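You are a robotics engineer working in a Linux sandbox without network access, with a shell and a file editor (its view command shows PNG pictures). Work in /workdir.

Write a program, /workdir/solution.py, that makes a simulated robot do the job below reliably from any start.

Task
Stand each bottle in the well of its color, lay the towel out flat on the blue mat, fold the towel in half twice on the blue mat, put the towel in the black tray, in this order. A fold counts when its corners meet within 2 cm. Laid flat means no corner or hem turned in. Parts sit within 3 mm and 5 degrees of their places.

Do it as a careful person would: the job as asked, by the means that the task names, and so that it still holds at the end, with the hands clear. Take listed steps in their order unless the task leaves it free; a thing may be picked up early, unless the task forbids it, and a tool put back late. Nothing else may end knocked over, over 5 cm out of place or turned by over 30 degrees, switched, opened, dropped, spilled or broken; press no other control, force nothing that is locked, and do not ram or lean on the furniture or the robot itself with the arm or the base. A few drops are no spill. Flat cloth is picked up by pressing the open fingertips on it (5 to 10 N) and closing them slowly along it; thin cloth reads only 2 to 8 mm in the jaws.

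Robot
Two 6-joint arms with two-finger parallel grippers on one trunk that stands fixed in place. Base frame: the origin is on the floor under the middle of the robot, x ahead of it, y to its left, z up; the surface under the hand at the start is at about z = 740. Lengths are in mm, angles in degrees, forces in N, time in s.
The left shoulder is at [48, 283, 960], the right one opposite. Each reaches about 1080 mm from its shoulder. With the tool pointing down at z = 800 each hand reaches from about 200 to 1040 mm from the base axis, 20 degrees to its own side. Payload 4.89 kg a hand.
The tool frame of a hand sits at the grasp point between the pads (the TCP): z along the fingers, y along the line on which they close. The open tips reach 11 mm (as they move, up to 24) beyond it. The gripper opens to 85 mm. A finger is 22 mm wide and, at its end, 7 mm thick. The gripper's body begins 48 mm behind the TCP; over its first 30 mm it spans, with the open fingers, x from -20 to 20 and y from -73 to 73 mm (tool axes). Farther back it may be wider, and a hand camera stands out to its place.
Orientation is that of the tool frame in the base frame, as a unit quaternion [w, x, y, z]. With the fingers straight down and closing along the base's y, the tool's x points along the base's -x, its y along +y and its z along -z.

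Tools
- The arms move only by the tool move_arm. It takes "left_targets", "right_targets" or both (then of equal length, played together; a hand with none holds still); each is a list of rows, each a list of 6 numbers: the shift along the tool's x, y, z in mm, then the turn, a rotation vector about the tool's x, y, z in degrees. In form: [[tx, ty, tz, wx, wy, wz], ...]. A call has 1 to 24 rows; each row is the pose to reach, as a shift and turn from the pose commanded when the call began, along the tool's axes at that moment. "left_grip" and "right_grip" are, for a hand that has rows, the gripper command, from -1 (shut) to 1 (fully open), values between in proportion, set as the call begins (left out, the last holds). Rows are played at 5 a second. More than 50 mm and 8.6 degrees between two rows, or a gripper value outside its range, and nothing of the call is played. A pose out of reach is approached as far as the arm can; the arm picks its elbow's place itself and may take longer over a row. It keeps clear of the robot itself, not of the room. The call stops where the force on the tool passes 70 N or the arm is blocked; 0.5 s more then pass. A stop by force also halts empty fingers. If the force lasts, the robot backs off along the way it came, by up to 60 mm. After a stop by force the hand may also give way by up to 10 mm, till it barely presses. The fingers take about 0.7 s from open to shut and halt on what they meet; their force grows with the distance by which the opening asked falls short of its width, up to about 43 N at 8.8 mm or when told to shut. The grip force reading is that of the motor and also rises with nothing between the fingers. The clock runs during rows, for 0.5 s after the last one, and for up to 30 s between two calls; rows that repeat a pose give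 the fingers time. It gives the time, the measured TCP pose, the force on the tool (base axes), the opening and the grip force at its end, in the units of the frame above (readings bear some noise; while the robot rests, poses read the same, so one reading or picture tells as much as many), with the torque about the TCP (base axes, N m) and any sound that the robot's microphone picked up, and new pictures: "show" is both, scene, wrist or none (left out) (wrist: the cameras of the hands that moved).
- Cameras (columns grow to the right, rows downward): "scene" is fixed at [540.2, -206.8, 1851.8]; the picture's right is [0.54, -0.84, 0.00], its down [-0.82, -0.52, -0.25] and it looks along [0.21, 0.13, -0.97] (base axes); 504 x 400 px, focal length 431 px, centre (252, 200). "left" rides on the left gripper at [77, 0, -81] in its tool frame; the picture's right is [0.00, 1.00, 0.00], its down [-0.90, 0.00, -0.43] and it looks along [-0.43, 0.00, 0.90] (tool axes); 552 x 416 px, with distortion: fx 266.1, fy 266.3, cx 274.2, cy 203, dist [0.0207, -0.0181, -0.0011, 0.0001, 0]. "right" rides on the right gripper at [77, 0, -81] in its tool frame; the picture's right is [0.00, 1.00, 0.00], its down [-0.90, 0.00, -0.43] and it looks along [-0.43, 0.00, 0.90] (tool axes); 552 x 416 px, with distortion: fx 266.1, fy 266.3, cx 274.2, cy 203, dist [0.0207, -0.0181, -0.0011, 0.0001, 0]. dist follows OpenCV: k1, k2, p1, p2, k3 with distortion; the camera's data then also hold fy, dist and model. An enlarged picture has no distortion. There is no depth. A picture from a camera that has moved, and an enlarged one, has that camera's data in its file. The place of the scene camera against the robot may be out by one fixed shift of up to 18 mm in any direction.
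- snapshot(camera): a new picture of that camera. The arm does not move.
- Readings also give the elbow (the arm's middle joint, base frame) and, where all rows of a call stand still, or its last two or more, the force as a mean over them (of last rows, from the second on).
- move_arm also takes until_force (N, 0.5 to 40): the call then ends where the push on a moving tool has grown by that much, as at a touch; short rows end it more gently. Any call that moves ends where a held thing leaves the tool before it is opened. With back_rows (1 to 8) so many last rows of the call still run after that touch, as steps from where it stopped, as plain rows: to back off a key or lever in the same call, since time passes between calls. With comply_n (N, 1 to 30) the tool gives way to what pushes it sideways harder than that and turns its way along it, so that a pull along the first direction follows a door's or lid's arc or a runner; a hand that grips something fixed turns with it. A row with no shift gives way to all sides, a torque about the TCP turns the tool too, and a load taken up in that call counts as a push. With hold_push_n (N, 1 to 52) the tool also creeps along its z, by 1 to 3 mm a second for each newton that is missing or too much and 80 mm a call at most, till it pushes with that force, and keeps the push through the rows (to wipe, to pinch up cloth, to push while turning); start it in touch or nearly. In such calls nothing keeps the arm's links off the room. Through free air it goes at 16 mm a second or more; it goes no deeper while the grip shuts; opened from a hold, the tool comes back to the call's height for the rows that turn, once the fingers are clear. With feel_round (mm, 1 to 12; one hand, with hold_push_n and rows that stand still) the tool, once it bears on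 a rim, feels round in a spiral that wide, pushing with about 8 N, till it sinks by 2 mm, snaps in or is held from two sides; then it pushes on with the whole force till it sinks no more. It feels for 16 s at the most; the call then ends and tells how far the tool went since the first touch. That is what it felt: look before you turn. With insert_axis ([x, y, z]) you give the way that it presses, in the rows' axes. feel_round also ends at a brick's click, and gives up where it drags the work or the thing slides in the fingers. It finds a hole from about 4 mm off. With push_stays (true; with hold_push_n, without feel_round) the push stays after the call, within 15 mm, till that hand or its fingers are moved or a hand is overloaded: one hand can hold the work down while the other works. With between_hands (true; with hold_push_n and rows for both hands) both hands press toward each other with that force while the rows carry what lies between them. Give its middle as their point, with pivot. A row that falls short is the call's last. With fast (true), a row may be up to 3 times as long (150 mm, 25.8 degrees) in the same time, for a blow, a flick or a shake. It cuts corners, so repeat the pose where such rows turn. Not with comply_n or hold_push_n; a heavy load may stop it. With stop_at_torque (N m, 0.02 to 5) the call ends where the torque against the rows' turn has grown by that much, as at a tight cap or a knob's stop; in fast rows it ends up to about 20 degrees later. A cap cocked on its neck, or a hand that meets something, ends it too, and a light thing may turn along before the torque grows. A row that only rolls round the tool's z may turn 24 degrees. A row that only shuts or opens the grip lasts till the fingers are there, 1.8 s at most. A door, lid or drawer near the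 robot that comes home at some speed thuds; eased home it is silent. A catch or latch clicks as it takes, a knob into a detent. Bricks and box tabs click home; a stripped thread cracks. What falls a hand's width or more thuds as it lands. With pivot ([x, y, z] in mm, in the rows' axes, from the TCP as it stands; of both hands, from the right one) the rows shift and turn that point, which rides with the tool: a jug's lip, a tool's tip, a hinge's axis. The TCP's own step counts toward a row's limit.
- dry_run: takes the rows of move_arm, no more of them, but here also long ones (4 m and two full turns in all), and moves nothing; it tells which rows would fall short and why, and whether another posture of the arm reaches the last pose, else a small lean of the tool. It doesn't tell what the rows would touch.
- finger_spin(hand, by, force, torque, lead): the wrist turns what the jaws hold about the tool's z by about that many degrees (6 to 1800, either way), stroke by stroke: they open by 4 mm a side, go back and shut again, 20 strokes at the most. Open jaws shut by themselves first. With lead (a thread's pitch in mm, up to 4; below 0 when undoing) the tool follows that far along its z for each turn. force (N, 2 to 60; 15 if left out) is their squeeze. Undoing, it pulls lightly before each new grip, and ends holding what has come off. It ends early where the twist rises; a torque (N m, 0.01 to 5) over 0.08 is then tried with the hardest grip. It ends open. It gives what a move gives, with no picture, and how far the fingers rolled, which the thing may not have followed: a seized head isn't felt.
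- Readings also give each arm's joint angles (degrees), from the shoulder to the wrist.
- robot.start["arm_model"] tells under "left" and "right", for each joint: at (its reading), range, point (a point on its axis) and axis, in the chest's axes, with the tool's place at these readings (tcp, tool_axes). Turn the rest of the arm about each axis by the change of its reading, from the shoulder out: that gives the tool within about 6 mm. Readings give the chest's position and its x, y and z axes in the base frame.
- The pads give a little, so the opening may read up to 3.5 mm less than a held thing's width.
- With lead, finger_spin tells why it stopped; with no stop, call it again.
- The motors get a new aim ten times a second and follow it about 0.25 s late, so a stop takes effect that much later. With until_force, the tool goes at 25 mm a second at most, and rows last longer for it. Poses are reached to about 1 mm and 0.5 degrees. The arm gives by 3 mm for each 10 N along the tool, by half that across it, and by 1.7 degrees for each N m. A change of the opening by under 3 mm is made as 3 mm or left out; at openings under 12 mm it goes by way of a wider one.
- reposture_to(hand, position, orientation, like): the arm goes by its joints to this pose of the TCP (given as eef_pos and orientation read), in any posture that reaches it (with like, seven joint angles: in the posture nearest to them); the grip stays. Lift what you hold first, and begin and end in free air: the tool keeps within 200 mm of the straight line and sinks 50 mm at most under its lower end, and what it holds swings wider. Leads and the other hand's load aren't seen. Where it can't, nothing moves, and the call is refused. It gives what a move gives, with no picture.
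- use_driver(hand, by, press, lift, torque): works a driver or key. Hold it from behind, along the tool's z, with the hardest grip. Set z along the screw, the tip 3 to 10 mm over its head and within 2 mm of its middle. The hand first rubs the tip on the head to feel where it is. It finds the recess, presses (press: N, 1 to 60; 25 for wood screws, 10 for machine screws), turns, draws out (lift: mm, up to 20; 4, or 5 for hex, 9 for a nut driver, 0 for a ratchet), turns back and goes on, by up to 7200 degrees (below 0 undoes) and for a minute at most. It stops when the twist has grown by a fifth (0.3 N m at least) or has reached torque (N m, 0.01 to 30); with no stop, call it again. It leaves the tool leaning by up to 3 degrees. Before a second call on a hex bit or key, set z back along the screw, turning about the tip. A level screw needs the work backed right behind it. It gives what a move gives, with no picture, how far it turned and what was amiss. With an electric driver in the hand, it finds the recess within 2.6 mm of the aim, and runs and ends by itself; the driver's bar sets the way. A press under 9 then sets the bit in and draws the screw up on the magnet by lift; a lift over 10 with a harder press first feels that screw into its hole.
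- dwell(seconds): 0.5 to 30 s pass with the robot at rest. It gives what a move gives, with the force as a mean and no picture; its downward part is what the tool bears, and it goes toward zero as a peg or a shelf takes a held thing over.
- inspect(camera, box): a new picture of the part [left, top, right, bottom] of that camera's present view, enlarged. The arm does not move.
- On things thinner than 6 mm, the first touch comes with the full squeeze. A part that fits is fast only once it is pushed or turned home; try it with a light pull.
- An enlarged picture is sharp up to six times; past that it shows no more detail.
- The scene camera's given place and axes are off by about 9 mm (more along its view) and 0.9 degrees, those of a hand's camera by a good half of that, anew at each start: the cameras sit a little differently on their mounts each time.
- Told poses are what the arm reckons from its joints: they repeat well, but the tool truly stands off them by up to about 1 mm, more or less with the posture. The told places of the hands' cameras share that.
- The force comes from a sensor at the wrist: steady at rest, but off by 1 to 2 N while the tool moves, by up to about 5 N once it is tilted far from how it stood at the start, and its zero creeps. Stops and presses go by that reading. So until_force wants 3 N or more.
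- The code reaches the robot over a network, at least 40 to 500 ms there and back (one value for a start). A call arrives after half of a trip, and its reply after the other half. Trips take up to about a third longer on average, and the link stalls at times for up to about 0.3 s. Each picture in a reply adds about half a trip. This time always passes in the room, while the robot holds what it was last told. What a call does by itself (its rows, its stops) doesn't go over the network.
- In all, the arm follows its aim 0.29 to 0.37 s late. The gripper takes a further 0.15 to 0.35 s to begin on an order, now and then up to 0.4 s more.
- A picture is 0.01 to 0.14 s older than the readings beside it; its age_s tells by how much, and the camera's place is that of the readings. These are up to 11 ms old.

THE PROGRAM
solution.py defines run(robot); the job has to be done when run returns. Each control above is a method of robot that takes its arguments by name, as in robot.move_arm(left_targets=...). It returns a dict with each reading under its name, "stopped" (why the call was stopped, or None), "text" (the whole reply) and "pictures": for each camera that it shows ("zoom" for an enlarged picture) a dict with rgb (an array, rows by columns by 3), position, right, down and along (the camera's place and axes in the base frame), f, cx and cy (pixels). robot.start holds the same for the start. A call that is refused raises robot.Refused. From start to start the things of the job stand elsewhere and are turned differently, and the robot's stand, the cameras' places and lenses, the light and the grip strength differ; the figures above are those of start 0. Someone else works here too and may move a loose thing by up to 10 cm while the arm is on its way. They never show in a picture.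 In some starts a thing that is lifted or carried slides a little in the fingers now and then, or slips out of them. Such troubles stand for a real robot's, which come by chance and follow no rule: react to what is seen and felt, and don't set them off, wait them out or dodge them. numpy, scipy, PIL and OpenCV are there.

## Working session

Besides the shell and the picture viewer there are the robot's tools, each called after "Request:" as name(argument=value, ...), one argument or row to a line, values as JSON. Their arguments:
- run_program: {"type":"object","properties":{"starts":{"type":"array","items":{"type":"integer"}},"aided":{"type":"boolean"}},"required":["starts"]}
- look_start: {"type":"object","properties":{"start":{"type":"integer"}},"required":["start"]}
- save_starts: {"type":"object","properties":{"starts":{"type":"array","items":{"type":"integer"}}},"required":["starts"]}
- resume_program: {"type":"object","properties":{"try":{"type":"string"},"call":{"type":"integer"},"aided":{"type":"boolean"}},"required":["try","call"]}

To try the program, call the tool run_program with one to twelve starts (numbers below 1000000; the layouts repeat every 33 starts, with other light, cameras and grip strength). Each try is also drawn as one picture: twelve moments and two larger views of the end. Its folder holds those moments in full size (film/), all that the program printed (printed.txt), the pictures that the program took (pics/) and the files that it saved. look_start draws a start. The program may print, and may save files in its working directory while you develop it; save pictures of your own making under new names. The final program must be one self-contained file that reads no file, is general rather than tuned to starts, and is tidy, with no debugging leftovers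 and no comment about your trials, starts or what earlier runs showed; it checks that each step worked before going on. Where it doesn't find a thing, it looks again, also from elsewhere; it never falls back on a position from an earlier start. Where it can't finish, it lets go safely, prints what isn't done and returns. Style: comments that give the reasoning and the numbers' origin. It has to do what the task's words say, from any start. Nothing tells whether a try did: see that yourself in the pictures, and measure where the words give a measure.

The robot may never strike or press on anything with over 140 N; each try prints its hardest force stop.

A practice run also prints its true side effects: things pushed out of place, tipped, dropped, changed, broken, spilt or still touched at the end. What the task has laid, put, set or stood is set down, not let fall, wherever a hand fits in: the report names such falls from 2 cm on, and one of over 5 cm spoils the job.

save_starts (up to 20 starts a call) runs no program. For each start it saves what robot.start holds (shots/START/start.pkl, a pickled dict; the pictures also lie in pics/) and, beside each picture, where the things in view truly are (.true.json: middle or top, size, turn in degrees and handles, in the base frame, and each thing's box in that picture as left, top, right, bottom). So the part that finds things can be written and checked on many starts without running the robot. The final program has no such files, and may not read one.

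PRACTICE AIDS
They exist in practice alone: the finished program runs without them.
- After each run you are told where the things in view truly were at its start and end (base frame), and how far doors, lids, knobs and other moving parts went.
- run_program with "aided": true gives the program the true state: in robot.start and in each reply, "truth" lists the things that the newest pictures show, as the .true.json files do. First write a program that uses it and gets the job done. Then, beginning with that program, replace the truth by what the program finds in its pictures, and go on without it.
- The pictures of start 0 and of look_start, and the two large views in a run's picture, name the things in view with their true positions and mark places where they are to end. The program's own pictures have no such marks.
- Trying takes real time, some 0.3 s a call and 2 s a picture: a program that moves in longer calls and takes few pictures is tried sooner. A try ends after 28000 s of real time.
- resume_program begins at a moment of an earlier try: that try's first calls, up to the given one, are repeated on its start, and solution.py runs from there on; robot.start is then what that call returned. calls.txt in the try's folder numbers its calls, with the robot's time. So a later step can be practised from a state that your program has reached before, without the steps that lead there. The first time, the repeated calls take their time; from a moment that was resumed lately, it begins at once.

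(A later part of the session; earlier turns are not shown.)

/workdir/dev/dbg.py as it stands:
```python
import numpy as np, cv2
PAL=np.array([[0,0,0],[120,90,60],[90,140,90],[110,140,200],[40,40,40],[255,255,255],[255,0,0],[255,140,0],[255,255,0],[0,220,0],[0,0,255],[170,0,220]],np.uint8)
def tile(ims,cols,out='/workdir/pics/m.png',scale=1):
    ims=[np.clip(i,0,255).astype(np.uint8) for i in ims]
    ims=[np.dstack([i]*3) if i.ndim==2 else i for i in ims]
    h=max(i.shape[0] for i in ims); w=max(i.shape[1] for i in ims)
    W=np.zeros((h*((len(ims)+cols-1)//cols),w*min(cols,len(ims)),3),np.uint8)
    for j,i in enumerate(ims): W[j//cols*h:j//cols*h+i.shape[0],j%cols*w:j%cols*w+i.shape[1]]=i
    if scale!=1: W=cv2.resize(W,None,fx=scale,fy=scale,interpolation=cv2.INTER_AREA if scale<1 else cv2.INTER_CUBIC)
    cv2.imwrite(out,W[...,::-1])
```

```bash
cd /workdir/dev; ls; ls parts; wc -l parts/*; cat parts/05_dev.py parts/10_vision.py
```

```text
__pycache__
build.py
cal.pkl
claims
col.py
col2.py
crop.py
dbg.py
gather.py
lg.sh
lib0.py
mk.sh
mont.py
parts
r1.py
r_bottles.py
r_fold2.py
rect.py
show.sh
sol.py
t2.py
t3.py
t_cal.py
vv.py
xp.py
00_head.py
05_dev.py
10_vision.py
20_motion.py
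30_bottle_vision.py
35_cloth_vision.py
40_bench.py
50_bottles.py
    6 parts/00_head.py
   50 parts/05_dev.py
  315 parts/10_vision.py
  195 parts/20_motion.py
  118 parts/30_bottle_vision.py
   44 parts/35_cloth_vision.py
  198 parts/40_bench.py
  266 parts/50_bottles.py
 1192 total
import time as _time, pickle as _pickle
_T0 = _time.time()
_NV = [0]
LOGFILE = "log.txt"
np.set_printoptions(precision=1, suppress=True, linewidth=220)


def log(*a):
    if LOGFILE is None:
        print(*a)
        return
    with open(LOGFILE, "a") as f:
        print(*a, file=f)


_CALLS = [0]


def log_state(b, aims, options):
    r = b.state
    extra = [l for l in r["text"].split("\n") if not l.startswith(("clock", "left", "right", "chest"))]
    log(f"  [{r['clock']:.1f}s/{_time.time() - _T0:.0f}]",
        *[f"{h[0].upper()}{np.array(r[h + '_eef_pos'])} e{np.array(r[h + '_eef_pos']) - aims[h]} F{np.array(r[h + '_force'])} w{r[h + '_width']}"
          + (f" T{100 * np.array(r[h + '_ft_torque']) @ b.pose(h).axes} lev{np.degrees(b.pose(h).axes[2, 1]):.2f}" if "hold_push_n" in options else "") for h in aims],
        {k: (round(v, 2) if isinstance(v, float) else v) for k, v in options.items()} or "", extra or "")


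class DevStop(BaseException):
    pass


LIMIT = [1e9]


def keep_view(view, picture, b):
    _NV[0] += 1
    view.number = _NV[0]
    if _time.time() - _T0 > LIMIT[0]:
        raise DevStop()
    log(f"  view {_NV[0]} {view.camera}")
    with open(f"v{_NV[0]:03d}.pkl", "wb") as f:
        _pickle.dump(dict(camera=view.camera, picture=picture, fix=b.fixes[view.camera], gain=view.gain,
                          state={k: v for k, v in b.state.items() if k != "pictures"}), f)


def truth(b, name):
    for t in b.state.get("truth") or []:
        if name in t["name"]:
            return t.get("own_corners") or (t.get("centre") or t.get("top"), t.get("yaw"), t.get("tilt"))
    return ''
# ---------------------------------------------------------------- geometry

UP = np.array([0.0, 0.0, 1.0])
TABLE_Z = 740.0     # given with the task; every contact is still made by feel
MAT_Z = 742.0       # the mat is 2 mm thick
CADDY_Z = 776.0     # the caddy is a block 36 mm high


def unit(v):
    v = np.asarray(v, float)
    return v / np.maximum(np.linalg.norm(v, axis=-1, keepdims=True), 1e-9)


def dist(a, b):
    return float(np.linalg.norm(np.subtract(a, b)))


def polar(degrees):
    a = np.radians(degrees)
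    return np.stack([np.cos(a), np.sin(a)], -1)


def heading(v):
    return float(np.degrees(np.arctan2(v[1], v[0])))


def wrap(degrees, period=360.0):
    return (degrees + period / 2) % period - period / 2


def left_of(v):
    v = np.asarray(v, float)
    return np.stack([-v[..., 1], v[..., 0]], -1)


def at_height(xy, z):
    xy = np.asarray(xy, float)[..., :2]
    return np.concatenate([xy, np.broadcast_to(z, xy.shape[:-1])[..., None]], -1)


def turned(xy, degrees):
    """Points of the plane turned about the origin (both arguments broadcast)."""
    d = polar(degrees)
    xy = np.asarray(xy, float)
    return xy[..., :1] * d + xy[..., 1:2] * left_of(d)


def placed(xy, pose):
    """Points given in the frame of a thing that lies at pose (x, y, turn)."""
    return np.asarray(pose[:2]) + turned(xy, pose[2])


def local(xy, pose):
    return turned(np.asarray(xy, float)[..., :2] - np.asarray(pose[:2]), -pose[2])


def rotation(rotvec_degrees):
    return Rotation.from_rotvec(rotvec_degrees, degrees=True).as_matrix()


def rotvec(matrix):
    return Rotation.from_matrix(matrix).as_rotvec(degrees=True)


def grid(*axes):
    """All combinations of the given values, one to a row."""
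    return np.stack(np.meshgrid(*axes, indexing="ij"), -1).reshape(-1, len(axes))


def around(reach, step):
    n = int(round(reach / step))
    return np.arange(-n, n + 1) * float(step)


# ---------------------------------------------------------------- pictures

UNSEEN, OTHER, TABLE, MAT, DARK, WHITE, RED, ORANGE, YELLOW, GREEN, BLUE, PURPLE = range(12)
COLOR_NAMES = {WHITE: "white", YELLOW: "yellow", ORANGE: "orange", RED: "red",
               PURPLE: "purple", BLUE: "blue", GREEN: "green"}

# Hue (degrees), saturation and value of each class, measured in pictures that were
# balanced so that the green table reads TABLE_RGB. Later rows overrule earlier ones.
TABLE_RGB = np.array([96.0, 132.0, 96.0])
COLOR_RANGES = [
    (WHITE, (0, 360), (0.00, 0.24), (0.38, 9)),
    (TABLE, (88, 165), (0.17, 0.47), (0.20, 9)),
    (MAT, (195, 240), (0.32, 0.66), (0.20, 9)),
    (RED, (340, 360), (0.52, 1), (0.22, 9)),
    (RED, (0, 11), (0.52, 1), (0.22, 9)),
    (ORANGE, (11, 37), (0.62, 1), (0.38, 9)),
    (YELLOW, (39, 78), (0.55, 1), (0.33, 9)),
    (ORANGE, (11, 42), (0.50, 1), (0.66, 9)),     # overexposed
    (YELLOW, (48, 85), (0.44, 1), (0.66, 9)),     # overexposed
    (GREEN, (95, 165), (0.47, 1), (0.18, 9)),
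    (BLUE, (212, 248), (0.66, 1), (0.20, 9)),
    (PURPLE, (252, 305), (0.40, 1), (0.18, 9)),
    (DARK, (0, 360), (0.00, 0.40), (0.00, 0.30)),
    (DARK, (0, 360), (0.00, 1), (0.00, 0.16)),
]


class View:
    """A picture and its camera. `fix` is the measured error of the camera's mount: a shift
    (mm) and a turn (degrees) in the camera's own axes."""

    def __init__(self, camera, picture, fix, last_gain=None):
        self.camera = camera
        self.told_position = np.array(picture["position"], float)
        told = np.array([picture["right"], picture["down"], picture["along"]], float).T
        self.told_axes = Rotation.from_matrix(told).as_matrix()
        self.focal = np.array([picture["f"], picture.get("fy", picture["f"])], float)
        self.centre = np.array([picture["cx"], picture["cy"]], float) - 0.5
        self.lens = np.array(picture.get("dist", np.zeros(5)), float)
        self.set_fix(fix)
        rgb = np.ascontiguousarray(picture["rgb"][..., :3], np.uint8)
        self.gain = self._balance(rgb, last_gain)
        self.rgb = (rgb * self.gain).astype(np.float32)
        self.hsv = cv2.cvtColor(cv2.GaussianBlur(self.rgb, (0, 0), 0.8) / 255, cv2.COLOR_RGB2HSV)
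        self.labels = np.full(rgb.shape[:2], OTHER, np.uint8)
        for label, *ranges in COLOR_RANGES:
            low, high = np.array(ranges, float).T
            self.labels[cv2.inRange(self.hsv, low, high) > 0] = label

    @staticmethod
    def _balance(rgb, last_gain):
        """Gains that undo the light and the camera's cast; the last ones if too little table shows."""
        green = cv2.inRange(cv2.cvtColor(rgb, cv2.COLOR_RGB2HSV), (38, 40, 40), (88, 120, 255)) > 0
        if green.mean() > 0.1:
            return TABLE_RGB / np.median(rgb[green], 0)
        return np.ones(3) if last_gain is None else last_gain

    def set_fix(self, fix):
        self.position = self.told_position + self.told_axes @ fix[:3]
        self.axes = self.told_axes @ rotation(fix[3:])

    def project(self, points):
        d = (np.asarray(points, float) - self.position) @ self.axes
        n = np.clip(d[..., :2] / np.maximum(d[..., 2:], 1e-3), -1.8, 1.8)
        if self.lens.any():
            k1, k2, p1, p2, k3 = self.lens
            x, y = n[..., 0], n[..., 1]
            r2 = np.minimum(x * x + y * y, 2.2)     # the polynomial only holds within the picture
            radial = 1 + r2 * (k1 + r2 * (k2 + r2 * k3))
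            n = np.stack([x * radial + 2 * p1 * x * y + p2 * (r2 + 2 * x * x),
                          y * radial + p1 * (r2 + 2 * y * y) + 2 * p2 * x * y], -1)
        return n * self.focal + self.centre

    def own_rays(self, points):
        """Directions to the points in the camera's axes: what the pixels say, whatever the fix."""
        return (np.asarray(points, float) - self.position) @ self.axes

    def on_plane(self, own_rays, z):
        rays = own_rays @ self.axes.T
        return self.position + rays * ((z - self.position[2]) / rays[..., 2])[..., None]

    def label_at(self, points):
        u, v = np.moveaxis(np.rint(self.project(points)).astype(int), -1, 0)
        rows, columns = self.labels.shape
        inside = (u >= 0) & (u < columns) & (v >= 0) & (v < rows)
        return np.where(inside, self.labels[v.clip(0, rows - 1), u.clip(0, columns - 1)], UNSEEN)

    def color_at(self, points):
        """Colors at a two-dimensional array of points."""
        pixels = self.project(points).astype(np.float32)
        return cv2.remap(self.rgb, pixels[..., 0], pixels[..., 1], cv2.INTER_LINEAR,
                         borderMode=cv2.BORDER_REPLICATE)

    def pixel_size(self, point):
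        return dist(point, self.position) / self.focal[0]

    def find_edges(self, points, normals, inner, reach):
        """Looks along each normal, `reach` mm to both sides, for the step from the class `inner`
        to something else. Returns the steps' offsets (mm) and which of them are clear."""
        steps = np.linspace(-reach, reach, 41)
        line = points[:, None] + normals[:, None] * steps[:, None]
        colors = self.color_at(line)
        start, change = colors[:, :4].mean(1), colors[:, -4:].mean(1) - colors[:, :4].mean(1)
        contrast = np.linalg.norm(change, axis=1)
        share = np.einsum("nkc,nc->nk", colors - start[:, None], change) / np.maximum(contrast, 1)[:, None] ** 2
        # The area under a sharpened step gives its place to a fraction of a pixel.
        offsets = reach * (1 - 2 * np.clip(2.5 * share - 0.75, 0, 1).mean(1))
        first, last = self.label_at(line[:, 2]), self.label_at(line[:, -3])
        clear = (first == inner) & (last != UNSEEN) & (last != inner) & (contrast > 15)
        return offsets, clear & (np.abs(offsets) < 0.75 * reach), last


# ---------------------------------------------------------------- flat things: mat, caddy, tray

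class Pattern:
    """A flat thing as seen from above: spots of known color to search by, and edges (point,
    outward normal, class inside, class outside or UNSEEN for any) to measure by."""

    def __init__(self, z, period, spots, edges):
        self.z, self.period = z, period
        self.spots, self.spot_labels = (np.array(column) for column in zip(*spots))
        self.edges, self.normals, self.inner, self.outer = (np.array(column) for column in zip(*edges))

    def scores(self, view, poses):
        points = poses[:, None, :2] + turned(self.spots, poses[:, 2:3])
        return (view.label_at(at_height(points, self.z)) == self.spot_labels).mean(1)

    def search(self, view, centres, turns):
        """The best pose, coarse to fine, and the share of the spots that agree with it."""
        poses = np.array([[*c, t] for c in centres for t in turns])
        scores = np.concatenate([self.scores(view, part) for part in np.array_split(poses, len(poses) // 4000 + 1)])
        found = []
        for pose in poses[np.argsort(-scores)[:10]]:
            for reach in (12.0, 4.0):
                near = pose + grid(*[around(reach, reach / 3)] * 3)
                scores = self.scores(view, near)
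                pose = near[scores >= scores.max() - 1e-9].mean(0)
            found.append((pose, scores.max()))
        return max(found, key=lambda f: f[1])

    def misfit(self, view, pose, sighting):
        """Distances (mm) of the edge points in a sighting from the edges at this pose."""
        index, rays = sighting
        seen = local(view.on_plane(rays, self.z), pose)
        return ((seen - self.edges[index]) * self.normals[index]).sum(1)

    def measure(self, view, pose):
        """Refines a pose by the edges. Returns it with the sighting of the edge points."""
        size = view.pixel_size(at_height(pose, self.z))
        for reach in (max(8.0, 5 * size), max(4.0, 4 * size), max(3.0, 3.5 * size)):
            points = at_height(placed(self.edges, pose), self.z)
            normals = at_height(turned(self.normals, pose[2]), 0.0)
            offsets, clear, beyond = view.find_edges(points, normals, self.inner, reach)
            index = np.flatnonzero(clear & ((self.outer == UNSEEN) | (beyond == self.outer)))
            sighting = index, view.own_rays((points + normals * offsets[:, None])[index])
            if len(index) < 12:
                break
            start = pose    # a slight pull to the start keeps a thing put where few edges show
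            pose = least_squares(lambda p: np.r_[self.misfit(view, p, sighting), 0.02 * (p - start)],
                                 start, loss="soft_l1", f_scale=size / 2).x
        return pose, sighting


def rectangle_pattern(z, size, label, corner):
    """A plain rectangle on the table whose corners are rounded over `corner` mm."""
    half = np.array(size) / 2
    spots = [(p, label) for p in grid(*[np.linspace(-0.6, 0.6, 3)] * 2) * half]
    edges = []
    for normal in polar([0, 90, 180, 270]):
        out, length = abs(normal @ half), abs(left_of(normal) @ half) - corner
        for s in np.linspace(-length, length, 6):
            point = normal * out + left_of(normal) * s
            spots += [(point - normal * 11, label), (point + normal * 11, TABLE)]
        for s in np.linspace(-length, length, 30):
            edges.append((normal * out + left_of(normal) * s, normal, label, TABLE))
    return Pattern(z, 180, spots, edges)


# The color wheel, measured in pictures: six sectors in this order anticlockwise, out to a
# radius of 77 mm, round a white disc of 30 mm; the wells are 35 mm wide.
SECTORS = (ORANGE, RED, PURPLE, BLUE, GREEN, YELLOW)
WHEEL_RADIUS, DISC_RADIUS, RING_RADIUS = 77.0, 30.0, 55.0
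CADDY_SIZE = np.array([170.0, 156.0])
WELL_FLOOR_Z = 748.0    # by feel: the wells are 28 mm deep
WELLS = {WHITE: np.zeros(2), **{color: RING_RADIUS * polar(60 * k) for k, color in enumerate(SECTORS)}}


def wheel_pattern():
    spots, edges = [], []
    for k, color in enumerate(SECTORS):
        for side in (-1, 1):
            spots.append((24 * polar(60 * k + 15 * side), WHITE))
            spots += [(r * polar(60 * k + a * side), color) for r, a in ((38, 21), (52, 24), (68, 24), (71, 16))]
        for a in 60 * k + np.arange(-25, 26, 5):
            edges.append((DISC_RADIUS * polar(a), polar(a), WHITE, color))
            if abs(a - 60 * k) > 5:     # in the middle of a sector the well comes too near the rim
                edges.append((WHEEL_RADIUS * polar(a), polar(a), color, UNSEEN))
        for r in np.arange(36, 73, 3):
            edges.append((r * polar(60 * k + 30), polar(60 * k + 120), color, SECTORS[(k + 1) % 6]))
    return Pattern(CADDY_Z, 360, spots, edges)


MAT_SIZE, TRAY_SIZE = (380.0, 450.0), (194.0, 244.0)    # measured, mm
TRAY_FLOOR_Z, TRAY_RIM_Z = 744.0, 764.0
PATTERNS = {"mat": rectangle_pattern(MAT_Z, MAT_SIZE, MAT, 15),
            # A slanted view shows the tray's near wall too: its outline fits best at half height.
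            "tray": rectangle_pattern((TABLE_Z + TRAY_RIM_Z) / 2, np.add(TRAY_SIZE, 7), DARK, 30),
            "caddy": wheel_pattern()}

# How far a camera's mount may be off, from the robot's data sheet (mm and degrees per axis).
MOUNT_ERROR = {"left": np.repeat([4.0, 0.5], 3), "right": np.repeat([4.0, 0.5], 3),
               "scene": np.repeat([15.0, 1.0], 3)}


def fit_cameras(sightings, poses):
    """Finds the cameras' fixes and the things' poses that make all sightings (view, name of
    the thing, edge points) agree. Returns both, and each sighting's median misfit in pixels."""
    cameras, names = list(MOUNT_ERROR), list(poses)
    spread = np.concatenate([MOUNT_ERROR[camera] for camera in cameras])

    def split(x):
        return (dict(zip(cameras, x[:len(spread)].reshape(-1, 6))),
                dict(zip(names, x[len(spread):].reshape(-1, 3))))

    def misfits(x):
        fixes, where = split(x)
        parts = []
        for view, name, sighting in sightings:
            view.set_fix(fixes[view.camera])
            pattern = PATTERNS[name]
            size = view.pixel_size(at_height(where[name], pattern.z))
            parts.append(pattern.misfit(view, where[name], sighting) / size)
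        return parts

    def residuals(x):
        return np.concatenate(misfits(x) + [x[:len(spread)] / spread])

    x = np.concatenate([np.zeros(len(spread))] + [poses[name] for name in names])
    x = least_squares(residuals, x).x
    x = least_squares(residuals, x, loss="soft_l1", f_scale=0.5).x
    return (*split(x), [np.median(np.abs(part)) if len(part) else 0.0 for part in misfits(x)])
```

```bash
cd /workdir/dev; cat parts/20_motion.py parts/35_cloth_vision.py
```

```text
# ---------------------------------------------------------------- arms

HANDS = ("left", "right")
SIDE = {"left": 1.0, "right": -1.0}
FINGERS_DOWN = np.diag([-1.0, 1.0, -1.0])
CAMERA_IN_TOOL = np.array([77.0, 0.0, -81.0])
OPEN = 85.0


class Pose(NamedTuple):
    point: np.ndarray
    axes: np.ndarray

    def shifted(self, by):
        return Pose(self.point + by, self.axes)

    def raised_to(self, z):
        return Pose(at_height(self.point, z), self.axes)


def tool_axes(yaw, tilt=0.0, toward=None):
    """Fingers down with the camera on the side opposite to the heading `yaw`, then leaned so
    that the tips point `tilt` degrees toward the heading `toward` (by default `yaw`)."""
    axis = at_height(-left_of(polar(yaw if toward is None else toward)), 0.0)
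    return rotation(axis * tilt) @ rotation(UP * yaw) @ FINGERS_DOWN


def turn_between(a, b):
    """Rotation vector (degrees) of the shortest turn from direction a to direction b."""
    axis = np.cross(a, b)
    return unit(axis) * np.degrees(np.arctan2(np.linalg.norm(axis), np.dot(a, b)))


class Arm:
    """Reach of one arm in its working posture (elbow up), from the robot's own arm model."""

    def __init__(self, hand, start):
        model = start["arm_model"][hand]
        joints, axes = np.array(model["point"], float), np.array(model["axis"], float)
        self.base = np.array(start["chest position"], float) + joints[0]
        self.sideways = (joints[5] - joints[0]) @ axes[1]       # of the wrist from the arm's plane
        self.stretch = sum(np.linalg.norm(np.cross(joints[b] - joints[a], axes[1])) for a, b in ((1, 3), (3, 4)))
        self.wrist = abs((joints[6] - joints[5]) @ axes[5])
        self.hand = abs((model["tcp"] - joints[5]) @ axes[6])

    def posture(self, pose):
        """Heading of the arm's plane, length of the stretched part, and the last two joints."""
        z = pose.axes[:, 2]
        centre = pose.point - self.hand * z - self.base
        radius = max(np.hypot(*centre[:2]), abs(self.sideways) + 1)
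        plane = heading(centre) - np.degrees(np.arcsin(self.sideways / radius))
        across = at_height(left_of(polar(plane)), 0.0)
        link = unit(np.cross(z, across))
        length = np.linalg.norm(centre - across * self.sideways - link * self.wrist)
        roll = np.degrees(np.arctan2(pose.axes[:, 1] @ link, -pose.axes[:, 0] @ link))
        return plane, length, np.degrees(np.arccos(z @ across)), roll

    def reaches(self, pose, spare=12.0):
        """With `spare` mm left in the elbow, clear of the wrist's dead points and the roll's stops."""
        _, length, bend, roll = self.posture(pose)
        return 260 < length < self.stretch - spare and 22 < bend < 158 and abs(roll) < 165

    def nearest(self, pose):
        """The pose, drawn in toward the shoulder as far as it takes to reach it."""
        inward = at_height(unit((self.base - pose.point)[:2]), 0.0)
        return pose.shifted(inward * max(0.0, 1.1 * (self.posture(pose)[1] - self.stretch + 25)))

    def leaning(self, point, yaw, spare=25.0):
        """The pose at this point, with the tips leaned away from the shoulder as little as it
        takes to reach it: 45 degrees add 140 mm at the table and 220 mm high above it."""
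        for tilt in range(0, 65, 5):
            pose = Pose(np.asarray(point, float), tool_axes(yaw, tilt, heading(point - self.base)))
            if self.posture(pose)[1] < self.stretch - spare:
                break
        return self.nearest(pose)

    def coordinates(self, pose):
        """Point, lean and yaw. The yaw is counted so that a straight blend of two such
        vectors never takes the roll joint across its stop."""
        lean = turn_between(-UP, pose.axes[:, 2])
        yaw = heading(-(rotation(-lean) @ pose.axes)[:, 0])
        plane, _, _, roll = self.posture(pose)
        near = plane - roll
        return np.r_[pose.point, lean, near + wrap(yaw - near)]

    @staticmethod
    def pose(coordinates):
        return Pose(coordinates[:3], rotation(coordinates[3:6]) @ tool_axes(coordinates[6]))


class Body:
    """The robot: moves in the base frame, and pictures with the cameras' measured fixes."""

    def __init__(self, robot):
        self.robot = robot
        self.state = robot.start
        self.arms = {hand: Arm(hand, robot.start) for hand in HANDS}
        self.fixes = {camera: np.zeros(6) for camera in MOUNT_ERROR}
        self.gains = {}

    def pose(self, hand):
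        w, x, y, z = self.state[hand + "_orientation"]
        return Pose(np.array(self.state[hand + "_eef_pos"], float), Rotation.from_quat([x, y, z, w]).as_matrix())

    def width(self, hand):
        return self.state[hand + "_width"]

    def force(self, hand):
        return np.array(self.state[hand + "_force"], float)

    def _rows(self, paths, step, turn):
        """Cuts the paths (lists of poses, equally long) into rows of at most `step` mm and `turn` degrees."""
        knots = {hand: np.array([self.arms[hand].coordinates(p) for p in [self.pose(hand), *path]])
                 for hand, path in paths.items()}
        counts = 1
        for k in knots.values():
            change = np.diff(k, axis=0)
            angle = np.linalg.norm(change[:, 3:6], axis=1) + np.abs(change[:, 6])
            need = np.maximum(np.linalg.norm(change[:, :3], axis=1) / step, angle / turn)
            counts = np.maximum(counts, np.ceil(need - 1e-6).astype(int))
        times = np.concatenate([i + np.arange(1, n + 1) / n for i, n in enumerate(counts)])
        if len(times) > 2:      # ease into the end, so that the arm does not swing past it
            times = np.r_[times[:-1], times[-1] - 0.3 * (times[-1] - times[-2]), times[-1]]
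        return {hand: [Arm.pose(np.array([np.interp(t, np.arange(len(k)), c) for c in k.T])) for t in times]
                for hand, k in knots.items()}

    def move(self, paths, step=45.0, turn=8.0, rest=0, widths=None, show=None, **options):
        """Moves each hand to its pose, or through its list of poses, and waits `rest` rows.
        Returns why the robot stopped early, or None."""
        paths = {hand: [path] if isinstance(path, Pose) else list(path) for hand, path in paths.items()}
        rows = {hand: r + r[-1:] * rest for hand, r in self._rows(paths, step, turn).items()}
        for hand, width in (widths or {}).items():
            options[hand + "_grip"] = float(np.clip(2 * width / OPEN - 1, -1, 1))
        origin = {hand: self.pose(hand) for hand in rows}
        total = len(next(iter(rows.values())))
        for first in range(0, total, 24):
            call = dict(options)
            for hand, (point, axes) in origin.items():
                part = rows[hand][first:first + 24]
                call[hand + "_targets"] = [[*map(float, (p.point - point) @ axes), *map(float, rotvec(axes.T @ p.axes))]
                                           for p in part]
                origin[hand] = part[-1]
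            if show and first + 24 >= total:
                call["show"] = show
            self.state = self.robot.move_arm(**call)
            log_state(self, {h: r[-1].point for h, r in rows.items()}, options)  #DEV
            if self.state["stopped"]:
                return self.state["stopped"]
            if "hold_push_n" not in options and any(dist(self.pose(h).point, origin[h].point) > 12 for h in rows):
                return "out of reach"
        return None

    def stay(self, hands, rows=1, **options):
        """Rows that stand still: to open or shut the fingers, or to press."""
        return self.move({hand: self.pose(hand) for hand in hands}, rest=rows - 1, **options)

    def settle(self, hand, pose, within=0.7):
        """Makes up for the millimetre or so by which a move falls beside its aim."""
        for _ in range(2):
            if dist(self.pose(hand).point, pose.point) > within:
                self.move({hand: pose}, rest=1)

    def view(self, camera):
        """The picture that came with the last move, or else a new one."""
        picture = (self.state.get("pictures") or {}).get(camera)
        if picture is None:
            picture = self.robot.snapshot(camera=camera)["pictures"][camera]
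        return self._view(camera, picture)

    def _view(self, camera, picture):
        view = View(camera, picture, self.fixes[camera], self.gains.get(camera))
        self.gains[camera] = view.gain
        keep_view(view, picture, self)  #DEV
        return view

    def close_up(self, whole, points):
        """An enlarged picture of the part of the view `whole` in which these points lie."""
        pixels = whole.project(points).reshape(-1, 2)
        size = np.array(whole.labels.shape[::-1], float)
        half = size / 2 * np.clip((np.ptp(pixels, axis=0) / size).max(), 1 / 6, 1)
        middle = np.clip((pixels.min(0) + pixels.max(0)) / 2, half, size - half)
        box = [int(round(c)) for c in (*(middle - half), *(middle + half))]
        return self._view(whole.camera, self.robot.inspect(camera=whole.camera, box=box)["pictures"]["zoom"])


def hand_points(width):
    """Points on the outside of a hand (tool frame): fingers, their links, body and camera."""
    parts = [grid([-11, 0, 11], side * (width / 2 + np.array([0, thick])), [z])
             for side in (-1, 1) for z, thick in ((22, 7), (10, 9), (-2, 11), (-14, 14))]
    parts += [grid([-15, 0, 15], side * (width / 2 + np.linspace(0, thick, 4)), [z])
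              for side in (-1, 1) for z, thick in ((-24, 20), (-36, 28))]
    parts.append(grid([-20, 0, 20], np.linspace(-68, 68, 12), [-48, -63, -78]))
    parts.append(grid(np.linspace(-38, 38, 7), np.linspace(-38, 38, 7), [-80, -110, -140]))
    parts.append(CAMERA_IN_TOOL + grid([-24, -12, 0, 12, 24], [-24, -12, 0, 12, 24], [-30, -10, 10]))
    return np.concatenate(parts).astype(float)
# ---------------------------------------------------------------- seeing the towel

TOWEL_SIZE = np.array([296.0, 396.0])   # measured lying flat; the stripes run the long way
LAYER = 1.2                             # thickness of the cloth, by feel


def is_cloth(rgb):
    """The towel's ground is beige. Its red is 1.06 of its green, the mat's and the table's 0.7:
    the limit lies half way, so that it marks a blurred edge in its middle."""
    red, green, blue = np.moveaxis(rgb, -1, 0)
    return (red > 0.92 * green) & (red > 1.04 * blue + 2) & (red > 48) & (red < 1.25 * green) & (red < 1.6 * blue)


def disc(diameter):
    n = 2 * int(diameter / 2) + 1
    return cv2.getStructuringElement(cv2.MORPH_ELLIPSE, (n, n))


def strip_of(view, middle, outward, along, across, z):
    """Colors of a straight strip of the table: one row for each offset in `along` the edge
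    through `middle`, one column for each offset in `across` it, outward."""
    xy = middle + along[:, None, None] * left_of(outward) + across[None, :, None] * outward
    return view.color_at(at_height(xy, z))


def hem_offset(view, middle, outward, half_length, reach=25.0, z=MAT_Z + LAYER):
    """How far outward of `middle` the cloth ends, or None if no straight edge shows there."""
    along, across = around(half_length, 1.0), around(reach, 0.25)
    cloth = is_cloth(strip_of(view, middle, outward, along, across, z))
    share = cloth.mean(0)
    if share[:8].mean() < 0.6 or share[-8:].mean() > 0.2:
        return None
    return float(across[np.flatnonzero(share > 0.5 * share[:8].mean())[-1]])


def ledge(view, hem, outward, half_length, reach=24.0):
    """Width of the bare strip between a hem and the edge of a layer that lies on it, or 0. Seen
    from outside, that edge shows as a step from its dark side to its lit top."""
    across = -np.arange(1.0, reach, 0.25)
    colors = strip_of(view, hem, outward, around(half_length, 1.0), across, MAT_Z + 2 * LAYER)
    light = cv2.GaussianBlur(np.log(colors[..., 0] + 10), (0, 0), 1.5)
    steps = np.median(light[:, 6:] - light[:, :-6], axis=0)
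    log("ledge", np.round(steps[6:].max(), 3), -across[9 + steps[6:].argmax()], np.round(np.sort(steps[6:])[-12], 3))  #DEV
    return float(-across[9 + steps[6:].argmax()]) if steps[6:].max() > 0.05 else 0.0
```

```bash
cd /workdir/dev; cat parts/40_bench.py; cat build.py; cat vv.py; cat mk.sh
```

```text
# ---------------------------------------------------------------- the work place

class GiveUp(Exception):
    """A step cannot be finished; the text says why."""


class Bench:
    """Where the mat, the caddy, the tray and the bottles are, and moves that keep clear of them."""

    TRAVEL_Z = 955.0    # a carried bottle then passes 25 mm over the tips of the others

    def __init__(self, body):
        self.body = body
        self.poses = {}
        self.bottles = {}

    # ---- getting about

    def route(self, hand, goal, height):
        """Up to `height`, across, and down to the goal."""
        arm, here = self.body.arms[hand], self.body.pose(hand)
        return [arm.nearest(here.raised_to(max(here.point[2], height))) if here.point[2] < height - 1 else here,
                arm.nearest(goal.raised_to(height)) if goal.point[2] < height - 1 else goal, goal]

    def travel(self, goals, height=TRAVEL_Z, **options):
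        return self.body.move({hand: self.route(hand, goal, height) for hand, goal in goals.items()}, **options)

    @staticmethod
    def rest_pose(hand):
        """Beside the trunk, where the arm hides nothing of the table from the scene camera."""
        return Pose(np.array([470.0, 520.0 * SIDE[hand], 1000.0]), tool_axes(0))

    def park(self, hands=HANDS, **options):
        away = {hand: self.rest_pose(hand) for hand in hands
                if dist(self.body.pose(hand).point, self.rest_pose(hand).point) > 20}
        if away:
            self.travel(away, **options)

    def look_from(self, spots, **options):
        """Pictures from the hands' cameras, the fingers pointing down at (x, y, z, yaw)."""
        goals = {hand: self.body.arms[hand].nearest(Pose(np.array(spot[:3], float), tool_axes(spot[3])))
                 for hand, spot in spots.items()}
        self.travel(goals, height=900.0, rest=2, show="wrist", widths=dict.fromkeys(spots, OPEN), **options)
        return {hand: self.body.view(hand) for hand in spots}

    def inside(self, name, size, points, margin=0.0):
        return (np.abs(local(points, self.poses[name])) < np.array(size) / 2 + margin).all(-1)

    def surface_z(self, points):
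        """Height of what a thing would lie on."""
        z = np.where(self.inside("mat", MAT_SIZE, points), MAT_Z, TABLE_Z)
        return np.where(self.inside("tray", TRAY_SIZE, points), TRAY_FLOOR_Z, z)

    def clearance(self, points, skip=None):
        """Least distance of the points from the bottles (but one), the caddy and the far side,
        where the instruction card leans back from about 30 mm behind the mat."""
        gaps = [bottle.distance(points).min() for color, bottle in self.bottles.items() if color != skip]
        beyond = np.c_[np.abs(local(points, self.poses["caddy"])) - CADDY_SIZE / 2, points[:, 2] - CADDY_Z]
        gaps.append(beyond.max(1).min())
        far = self.poses["mat"][0] + MAT_SIZE[0] / 2 + 30
        gaps.append((far + 0.25 * (points[:, 2] - TABLE_Z) - points[:, 0]).min())
        return min(gaps)

    # ---- the mat, the caddy and the tray

    def search(self, name, view, reach=None):
        """Finds a flat thing in a view, anywhere or near its last place: pose, score and sighting."""
        pattern = PATTERNS[name]
        step, turn = {"mat": (15, 6), "tray": (15, 10), "caddy": (12, 20)}[name]
        if reach is None:
            centres = grid(np.arange(600, 1040, step), np.arange(-750, 750, step))
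            turns = np.arange(-90, pattern.period - 90, turn)
        else:
            centres = self.poses[name][:2] + grid(*[around(reach, step / 2)] * 2)
            turns = self.poses[name][2] + around(reach / 4, turn / 2) * (name != "mat")
        pose, score = pattern.search(view, centres, np.unique(turns))
        pose, sighting = pattern.measure(view, pose)
        return pose, score, sighting

    def find(self, name):
        """Looks for a flat thing with the scene camera and then from the hands, till it is found."""
        for hand, y in ((None, 0), ("right", -380), ("right", -80), ("left", 250), (None, 0)):
            if hand is None:
                self.park(rest=2, show="scene")
                view = self.body.view("scene")
            else:
                self.park([other for other in HANDS if other != hand])
                view = self.look_from({hand: (780, y, 1080, 0)})[hand]
            pose, score, sighting = self.search(name, view)
            log("find", name, pose, score)  #DEV
            if score > 0.55:
                self.poses[name] = pose
                return view, name, sighting
        raise GiveUp(f"the {name} was not found")

    def survey(self):
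        """Finds everything, and measures how the cameras sit: the wells leave a bottle about
        1 mm of play, while the cameras' given places are some 5 mm off. Seen from several
        sides and heights, the caddy and the mat only stay put with the right correction."""
        sightings = [self.find("mat"), self.find("caddy")]
        tray_view = self.find("tray")[0]
        (mat_x, mat_y, _), (caddy_x, caddy_y, _) = self.poses["mat"], self.poses["caddy"]
        overhead = []
        for left, right in (((1080, 0), (1020, 0)), ((1000, -80), (910, -80)),
                            ((930, 10), (910, 0)), ((1000, 90), (910, 80))):
            views = self.look_from({"left": (mat_x - 60, max(mat_y + 110, caddy_y + 400), *left),
                                    "right": (caddy_x, caddy_y, *right)})
            overhead += views.values()
            for hand, name in (("left", "mat"), ("right", "caddy"), ("right", "mat")):
                _, score, sighting = self.search(name, views[hand], reach=45)
                if score > 0.35 and len(sighting[0]) > 25:
                    sightings.append((views[hand], name, sighting))
        self.calibrate(sightings)
        for view in overhead + [tray_view]:
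            view.set_fix(self.body.fixes[view.camera])
        self.poses["tray"] = self.search("tray", tray_view, reach=60)[0]
        self.find_bottles(COLOR_NAMES, overhead)

    def calibrate(self, sightings):
        """Fits the cameras' fixes. A sighting that fits badly (of a thing that was moved in
        between, say) is left out and the fit repeated."""
        poses = {name: self.poses[name] for name in ("mat", "caddy")}
        while True:
            fixes, found, misfits = fit_cameras(sightings, poses)
            log("calibrate", fixes, found, np.array(misfits) * 10)  #DEV
            if max(misfits) < 1.0 or len(sightings) <= 6:
                break
            sightings.pop(int(np.argmax(misfits)))
        self.body.fixes = fixes
        self.poses.update(found)

    def check_caddy(self, view):
        """Measures the caddy anew in a near view. False if it does not show there."""
        pattern = PATTERNS["caddy"]
        pose, sighting = pattern.measure(view, self.poses["caddy"])
        if pattern.scores(view, pose[None])[0] < 0.4:
            pose, score, sighting = self.search("caddy", view, reach=120)
            if score < 0.4:
                return False
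        log("caddy", pose, len(sighting[0]), pattern.scores(view, pose[None])[0], truth(self.body, "caddy"))  #DEV
        if len(sighting[0]) >= 40:
            self.move_caddy(pose)
        return True

    def move_caddy(self, pose):
        """Notes the caddy's new place; the bottles that stand in it go along."""
        for color, bottle in self.bottles.items():
            if self.in_well(bottle):
                self.bottles[color] = bottle._replace(foot=at_height(placed(WELLS[color], pose), bottle.foot[2]))
        self.poses["caddy"] = pose

    # ---- the bottles

    def well(self, color):
        return at_height(placed(WELLS[color], self.poses["caddy"]), WELL_FLOOR_Z)

    def in_well(self, bottle):
        return bottle.upright and dist(bottle.foot, self.well(bottle.color)) < 6

    def free_places(self, centre=None, reach=130):
        """Points of the table's top, outside the caddy, where a bottle could be."""
        if centre is None:
            xy = grid(np.arange(560, self.poses["mat"][0] + 260, 5), np.arange(-780, 780, 5))
        else:
            xy = centre[:2] + grid(*[around(reach, 4)] * 2)
        xy = xy[~self.inside("caddy", CADDY_SIZE, xy, 8)]
        return at_height(xy, self.surface_z(xy))

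    def find_bottles(self, colors, views):
        """Finds bottles anywhere on the table. In one slanted view a standing bottle looks much
        like a lying one, so each candidate is judged by the three views that show it best."""
        places = self.free_places()
        for color in colors:
            found = [find_bottle(view, color, places, lying) for view in views for lying in (False, True)]
            best, best_score = None, 0.5
            for bottle, own_score in found:
                if own_score > 0.5:
                    scores = sorted(bottle_scores(view, color, bottle.foot[None], bottle.axis[None])[0] for view in views)
                    score = 0.9 * np.mean(scores[-3:]) + 0.1 * own_score
                    if score > best_score:
                        best, best_score = bottle, score
            log("bottle", COLOR_NAMES[color], best, best_score)  #DEV
            self.bottles.pop(color, None)
            if best is not None:
                self.bottles[color] = best

    def recount_bottles(self):
        """Looks over the whole table for the bottles that are not in their wells."""
        colors = [c for c in COLOR_NAMES if c not in self.bottles or not self.in_well(self.bottles[c])]
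        mat_x, mat_y, _ = self.poses["mat"]
        self.park(rest=2, show="scene")
        whole = self.body.view("scene")
        views = [self.body.close_up(whole, at_height(grid([560, 1080], [mat_y - 500, mat_y + 350]), TABLE_Z))]
        for shift in (0, 1):
            views += self.look_from({"left": (mat_x - 110 + 90 * shift, mat_y + 240 - 100 * shift, 1060, -30 * shift),
                                     "right": (mat_x - 20 - 90 * shift, mat_y - 200 - 100 * shift, 1060, 30 - 30 * shift)}).values()
        self.find_bottles(colors, views)
        self.park(["left"])
import glob,sys,re
def source(dev):
    s=''
    for f in sorted(glob.glob('/workdir/dev/parts/*.py')):
        t=open(f).read()
        if '_dev' in f and not dev: continue
        s+=t.rstrip('\n')+'\n\n\n'
    if not dev: s=''.join(l for l in s.splitlines(True) if '#DEV' not in l)
    s=re.sub(r'\n{4,}','\n\n\n',s)
    return s.rstrip('\n')+'\n'
if __name__=='__main__':
    mode=sys.argv[1]
    s=source(mode!='final')
    if len(sys.argv)>2: s+='\n\n'+open(sys.argv[2]).read()
    compile(s,'solution.py','exec')
    open('/workdir/solution.py','w').write(s); open('/workdir/dev/sol.py','w').write(source(True))
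import pickle,glob,json,numpy as np,cv2
import build; exec(build.source(True))
LOGFILE=None
from dbg import tile
def load(f):
    d=pickle.load(open(f,'rb')); v=View(d['camera'],d['picture'],d['fix'],d['gain']); v.state=d['state']; return v
def pose_of(v,h=None):
    h=h or v.camera; w,x,y,z=v.state[h+'_orientation']
    return Pose(np.array(v.state[h+'_eef_pos'],float),Rotation.from_quat([x,y,z,w]).as_matrix())
def pic(png,fix):
    import json
    d=json.load(open(png[:-4]+'.json')); d['rgb']=cv2.imread(png)[...,::-1]
    return View('x',d,fix)
def ortho(v,x0,x1,y0,y1,cell=1.0,z=744.):
    xs=np.arange(x1,x0,-cell); ys=np.arange(y1,y0,-cell)
    return v.color_at(at_height(np.stack(np.meshgrid(xs,ys,indexing='ij'),-1),z))
#!/bin/bash
cd /workdir/dev; cat xp.py $1 > /tmp/runner.py; python3 build.py dev /tmp/runner.py
```

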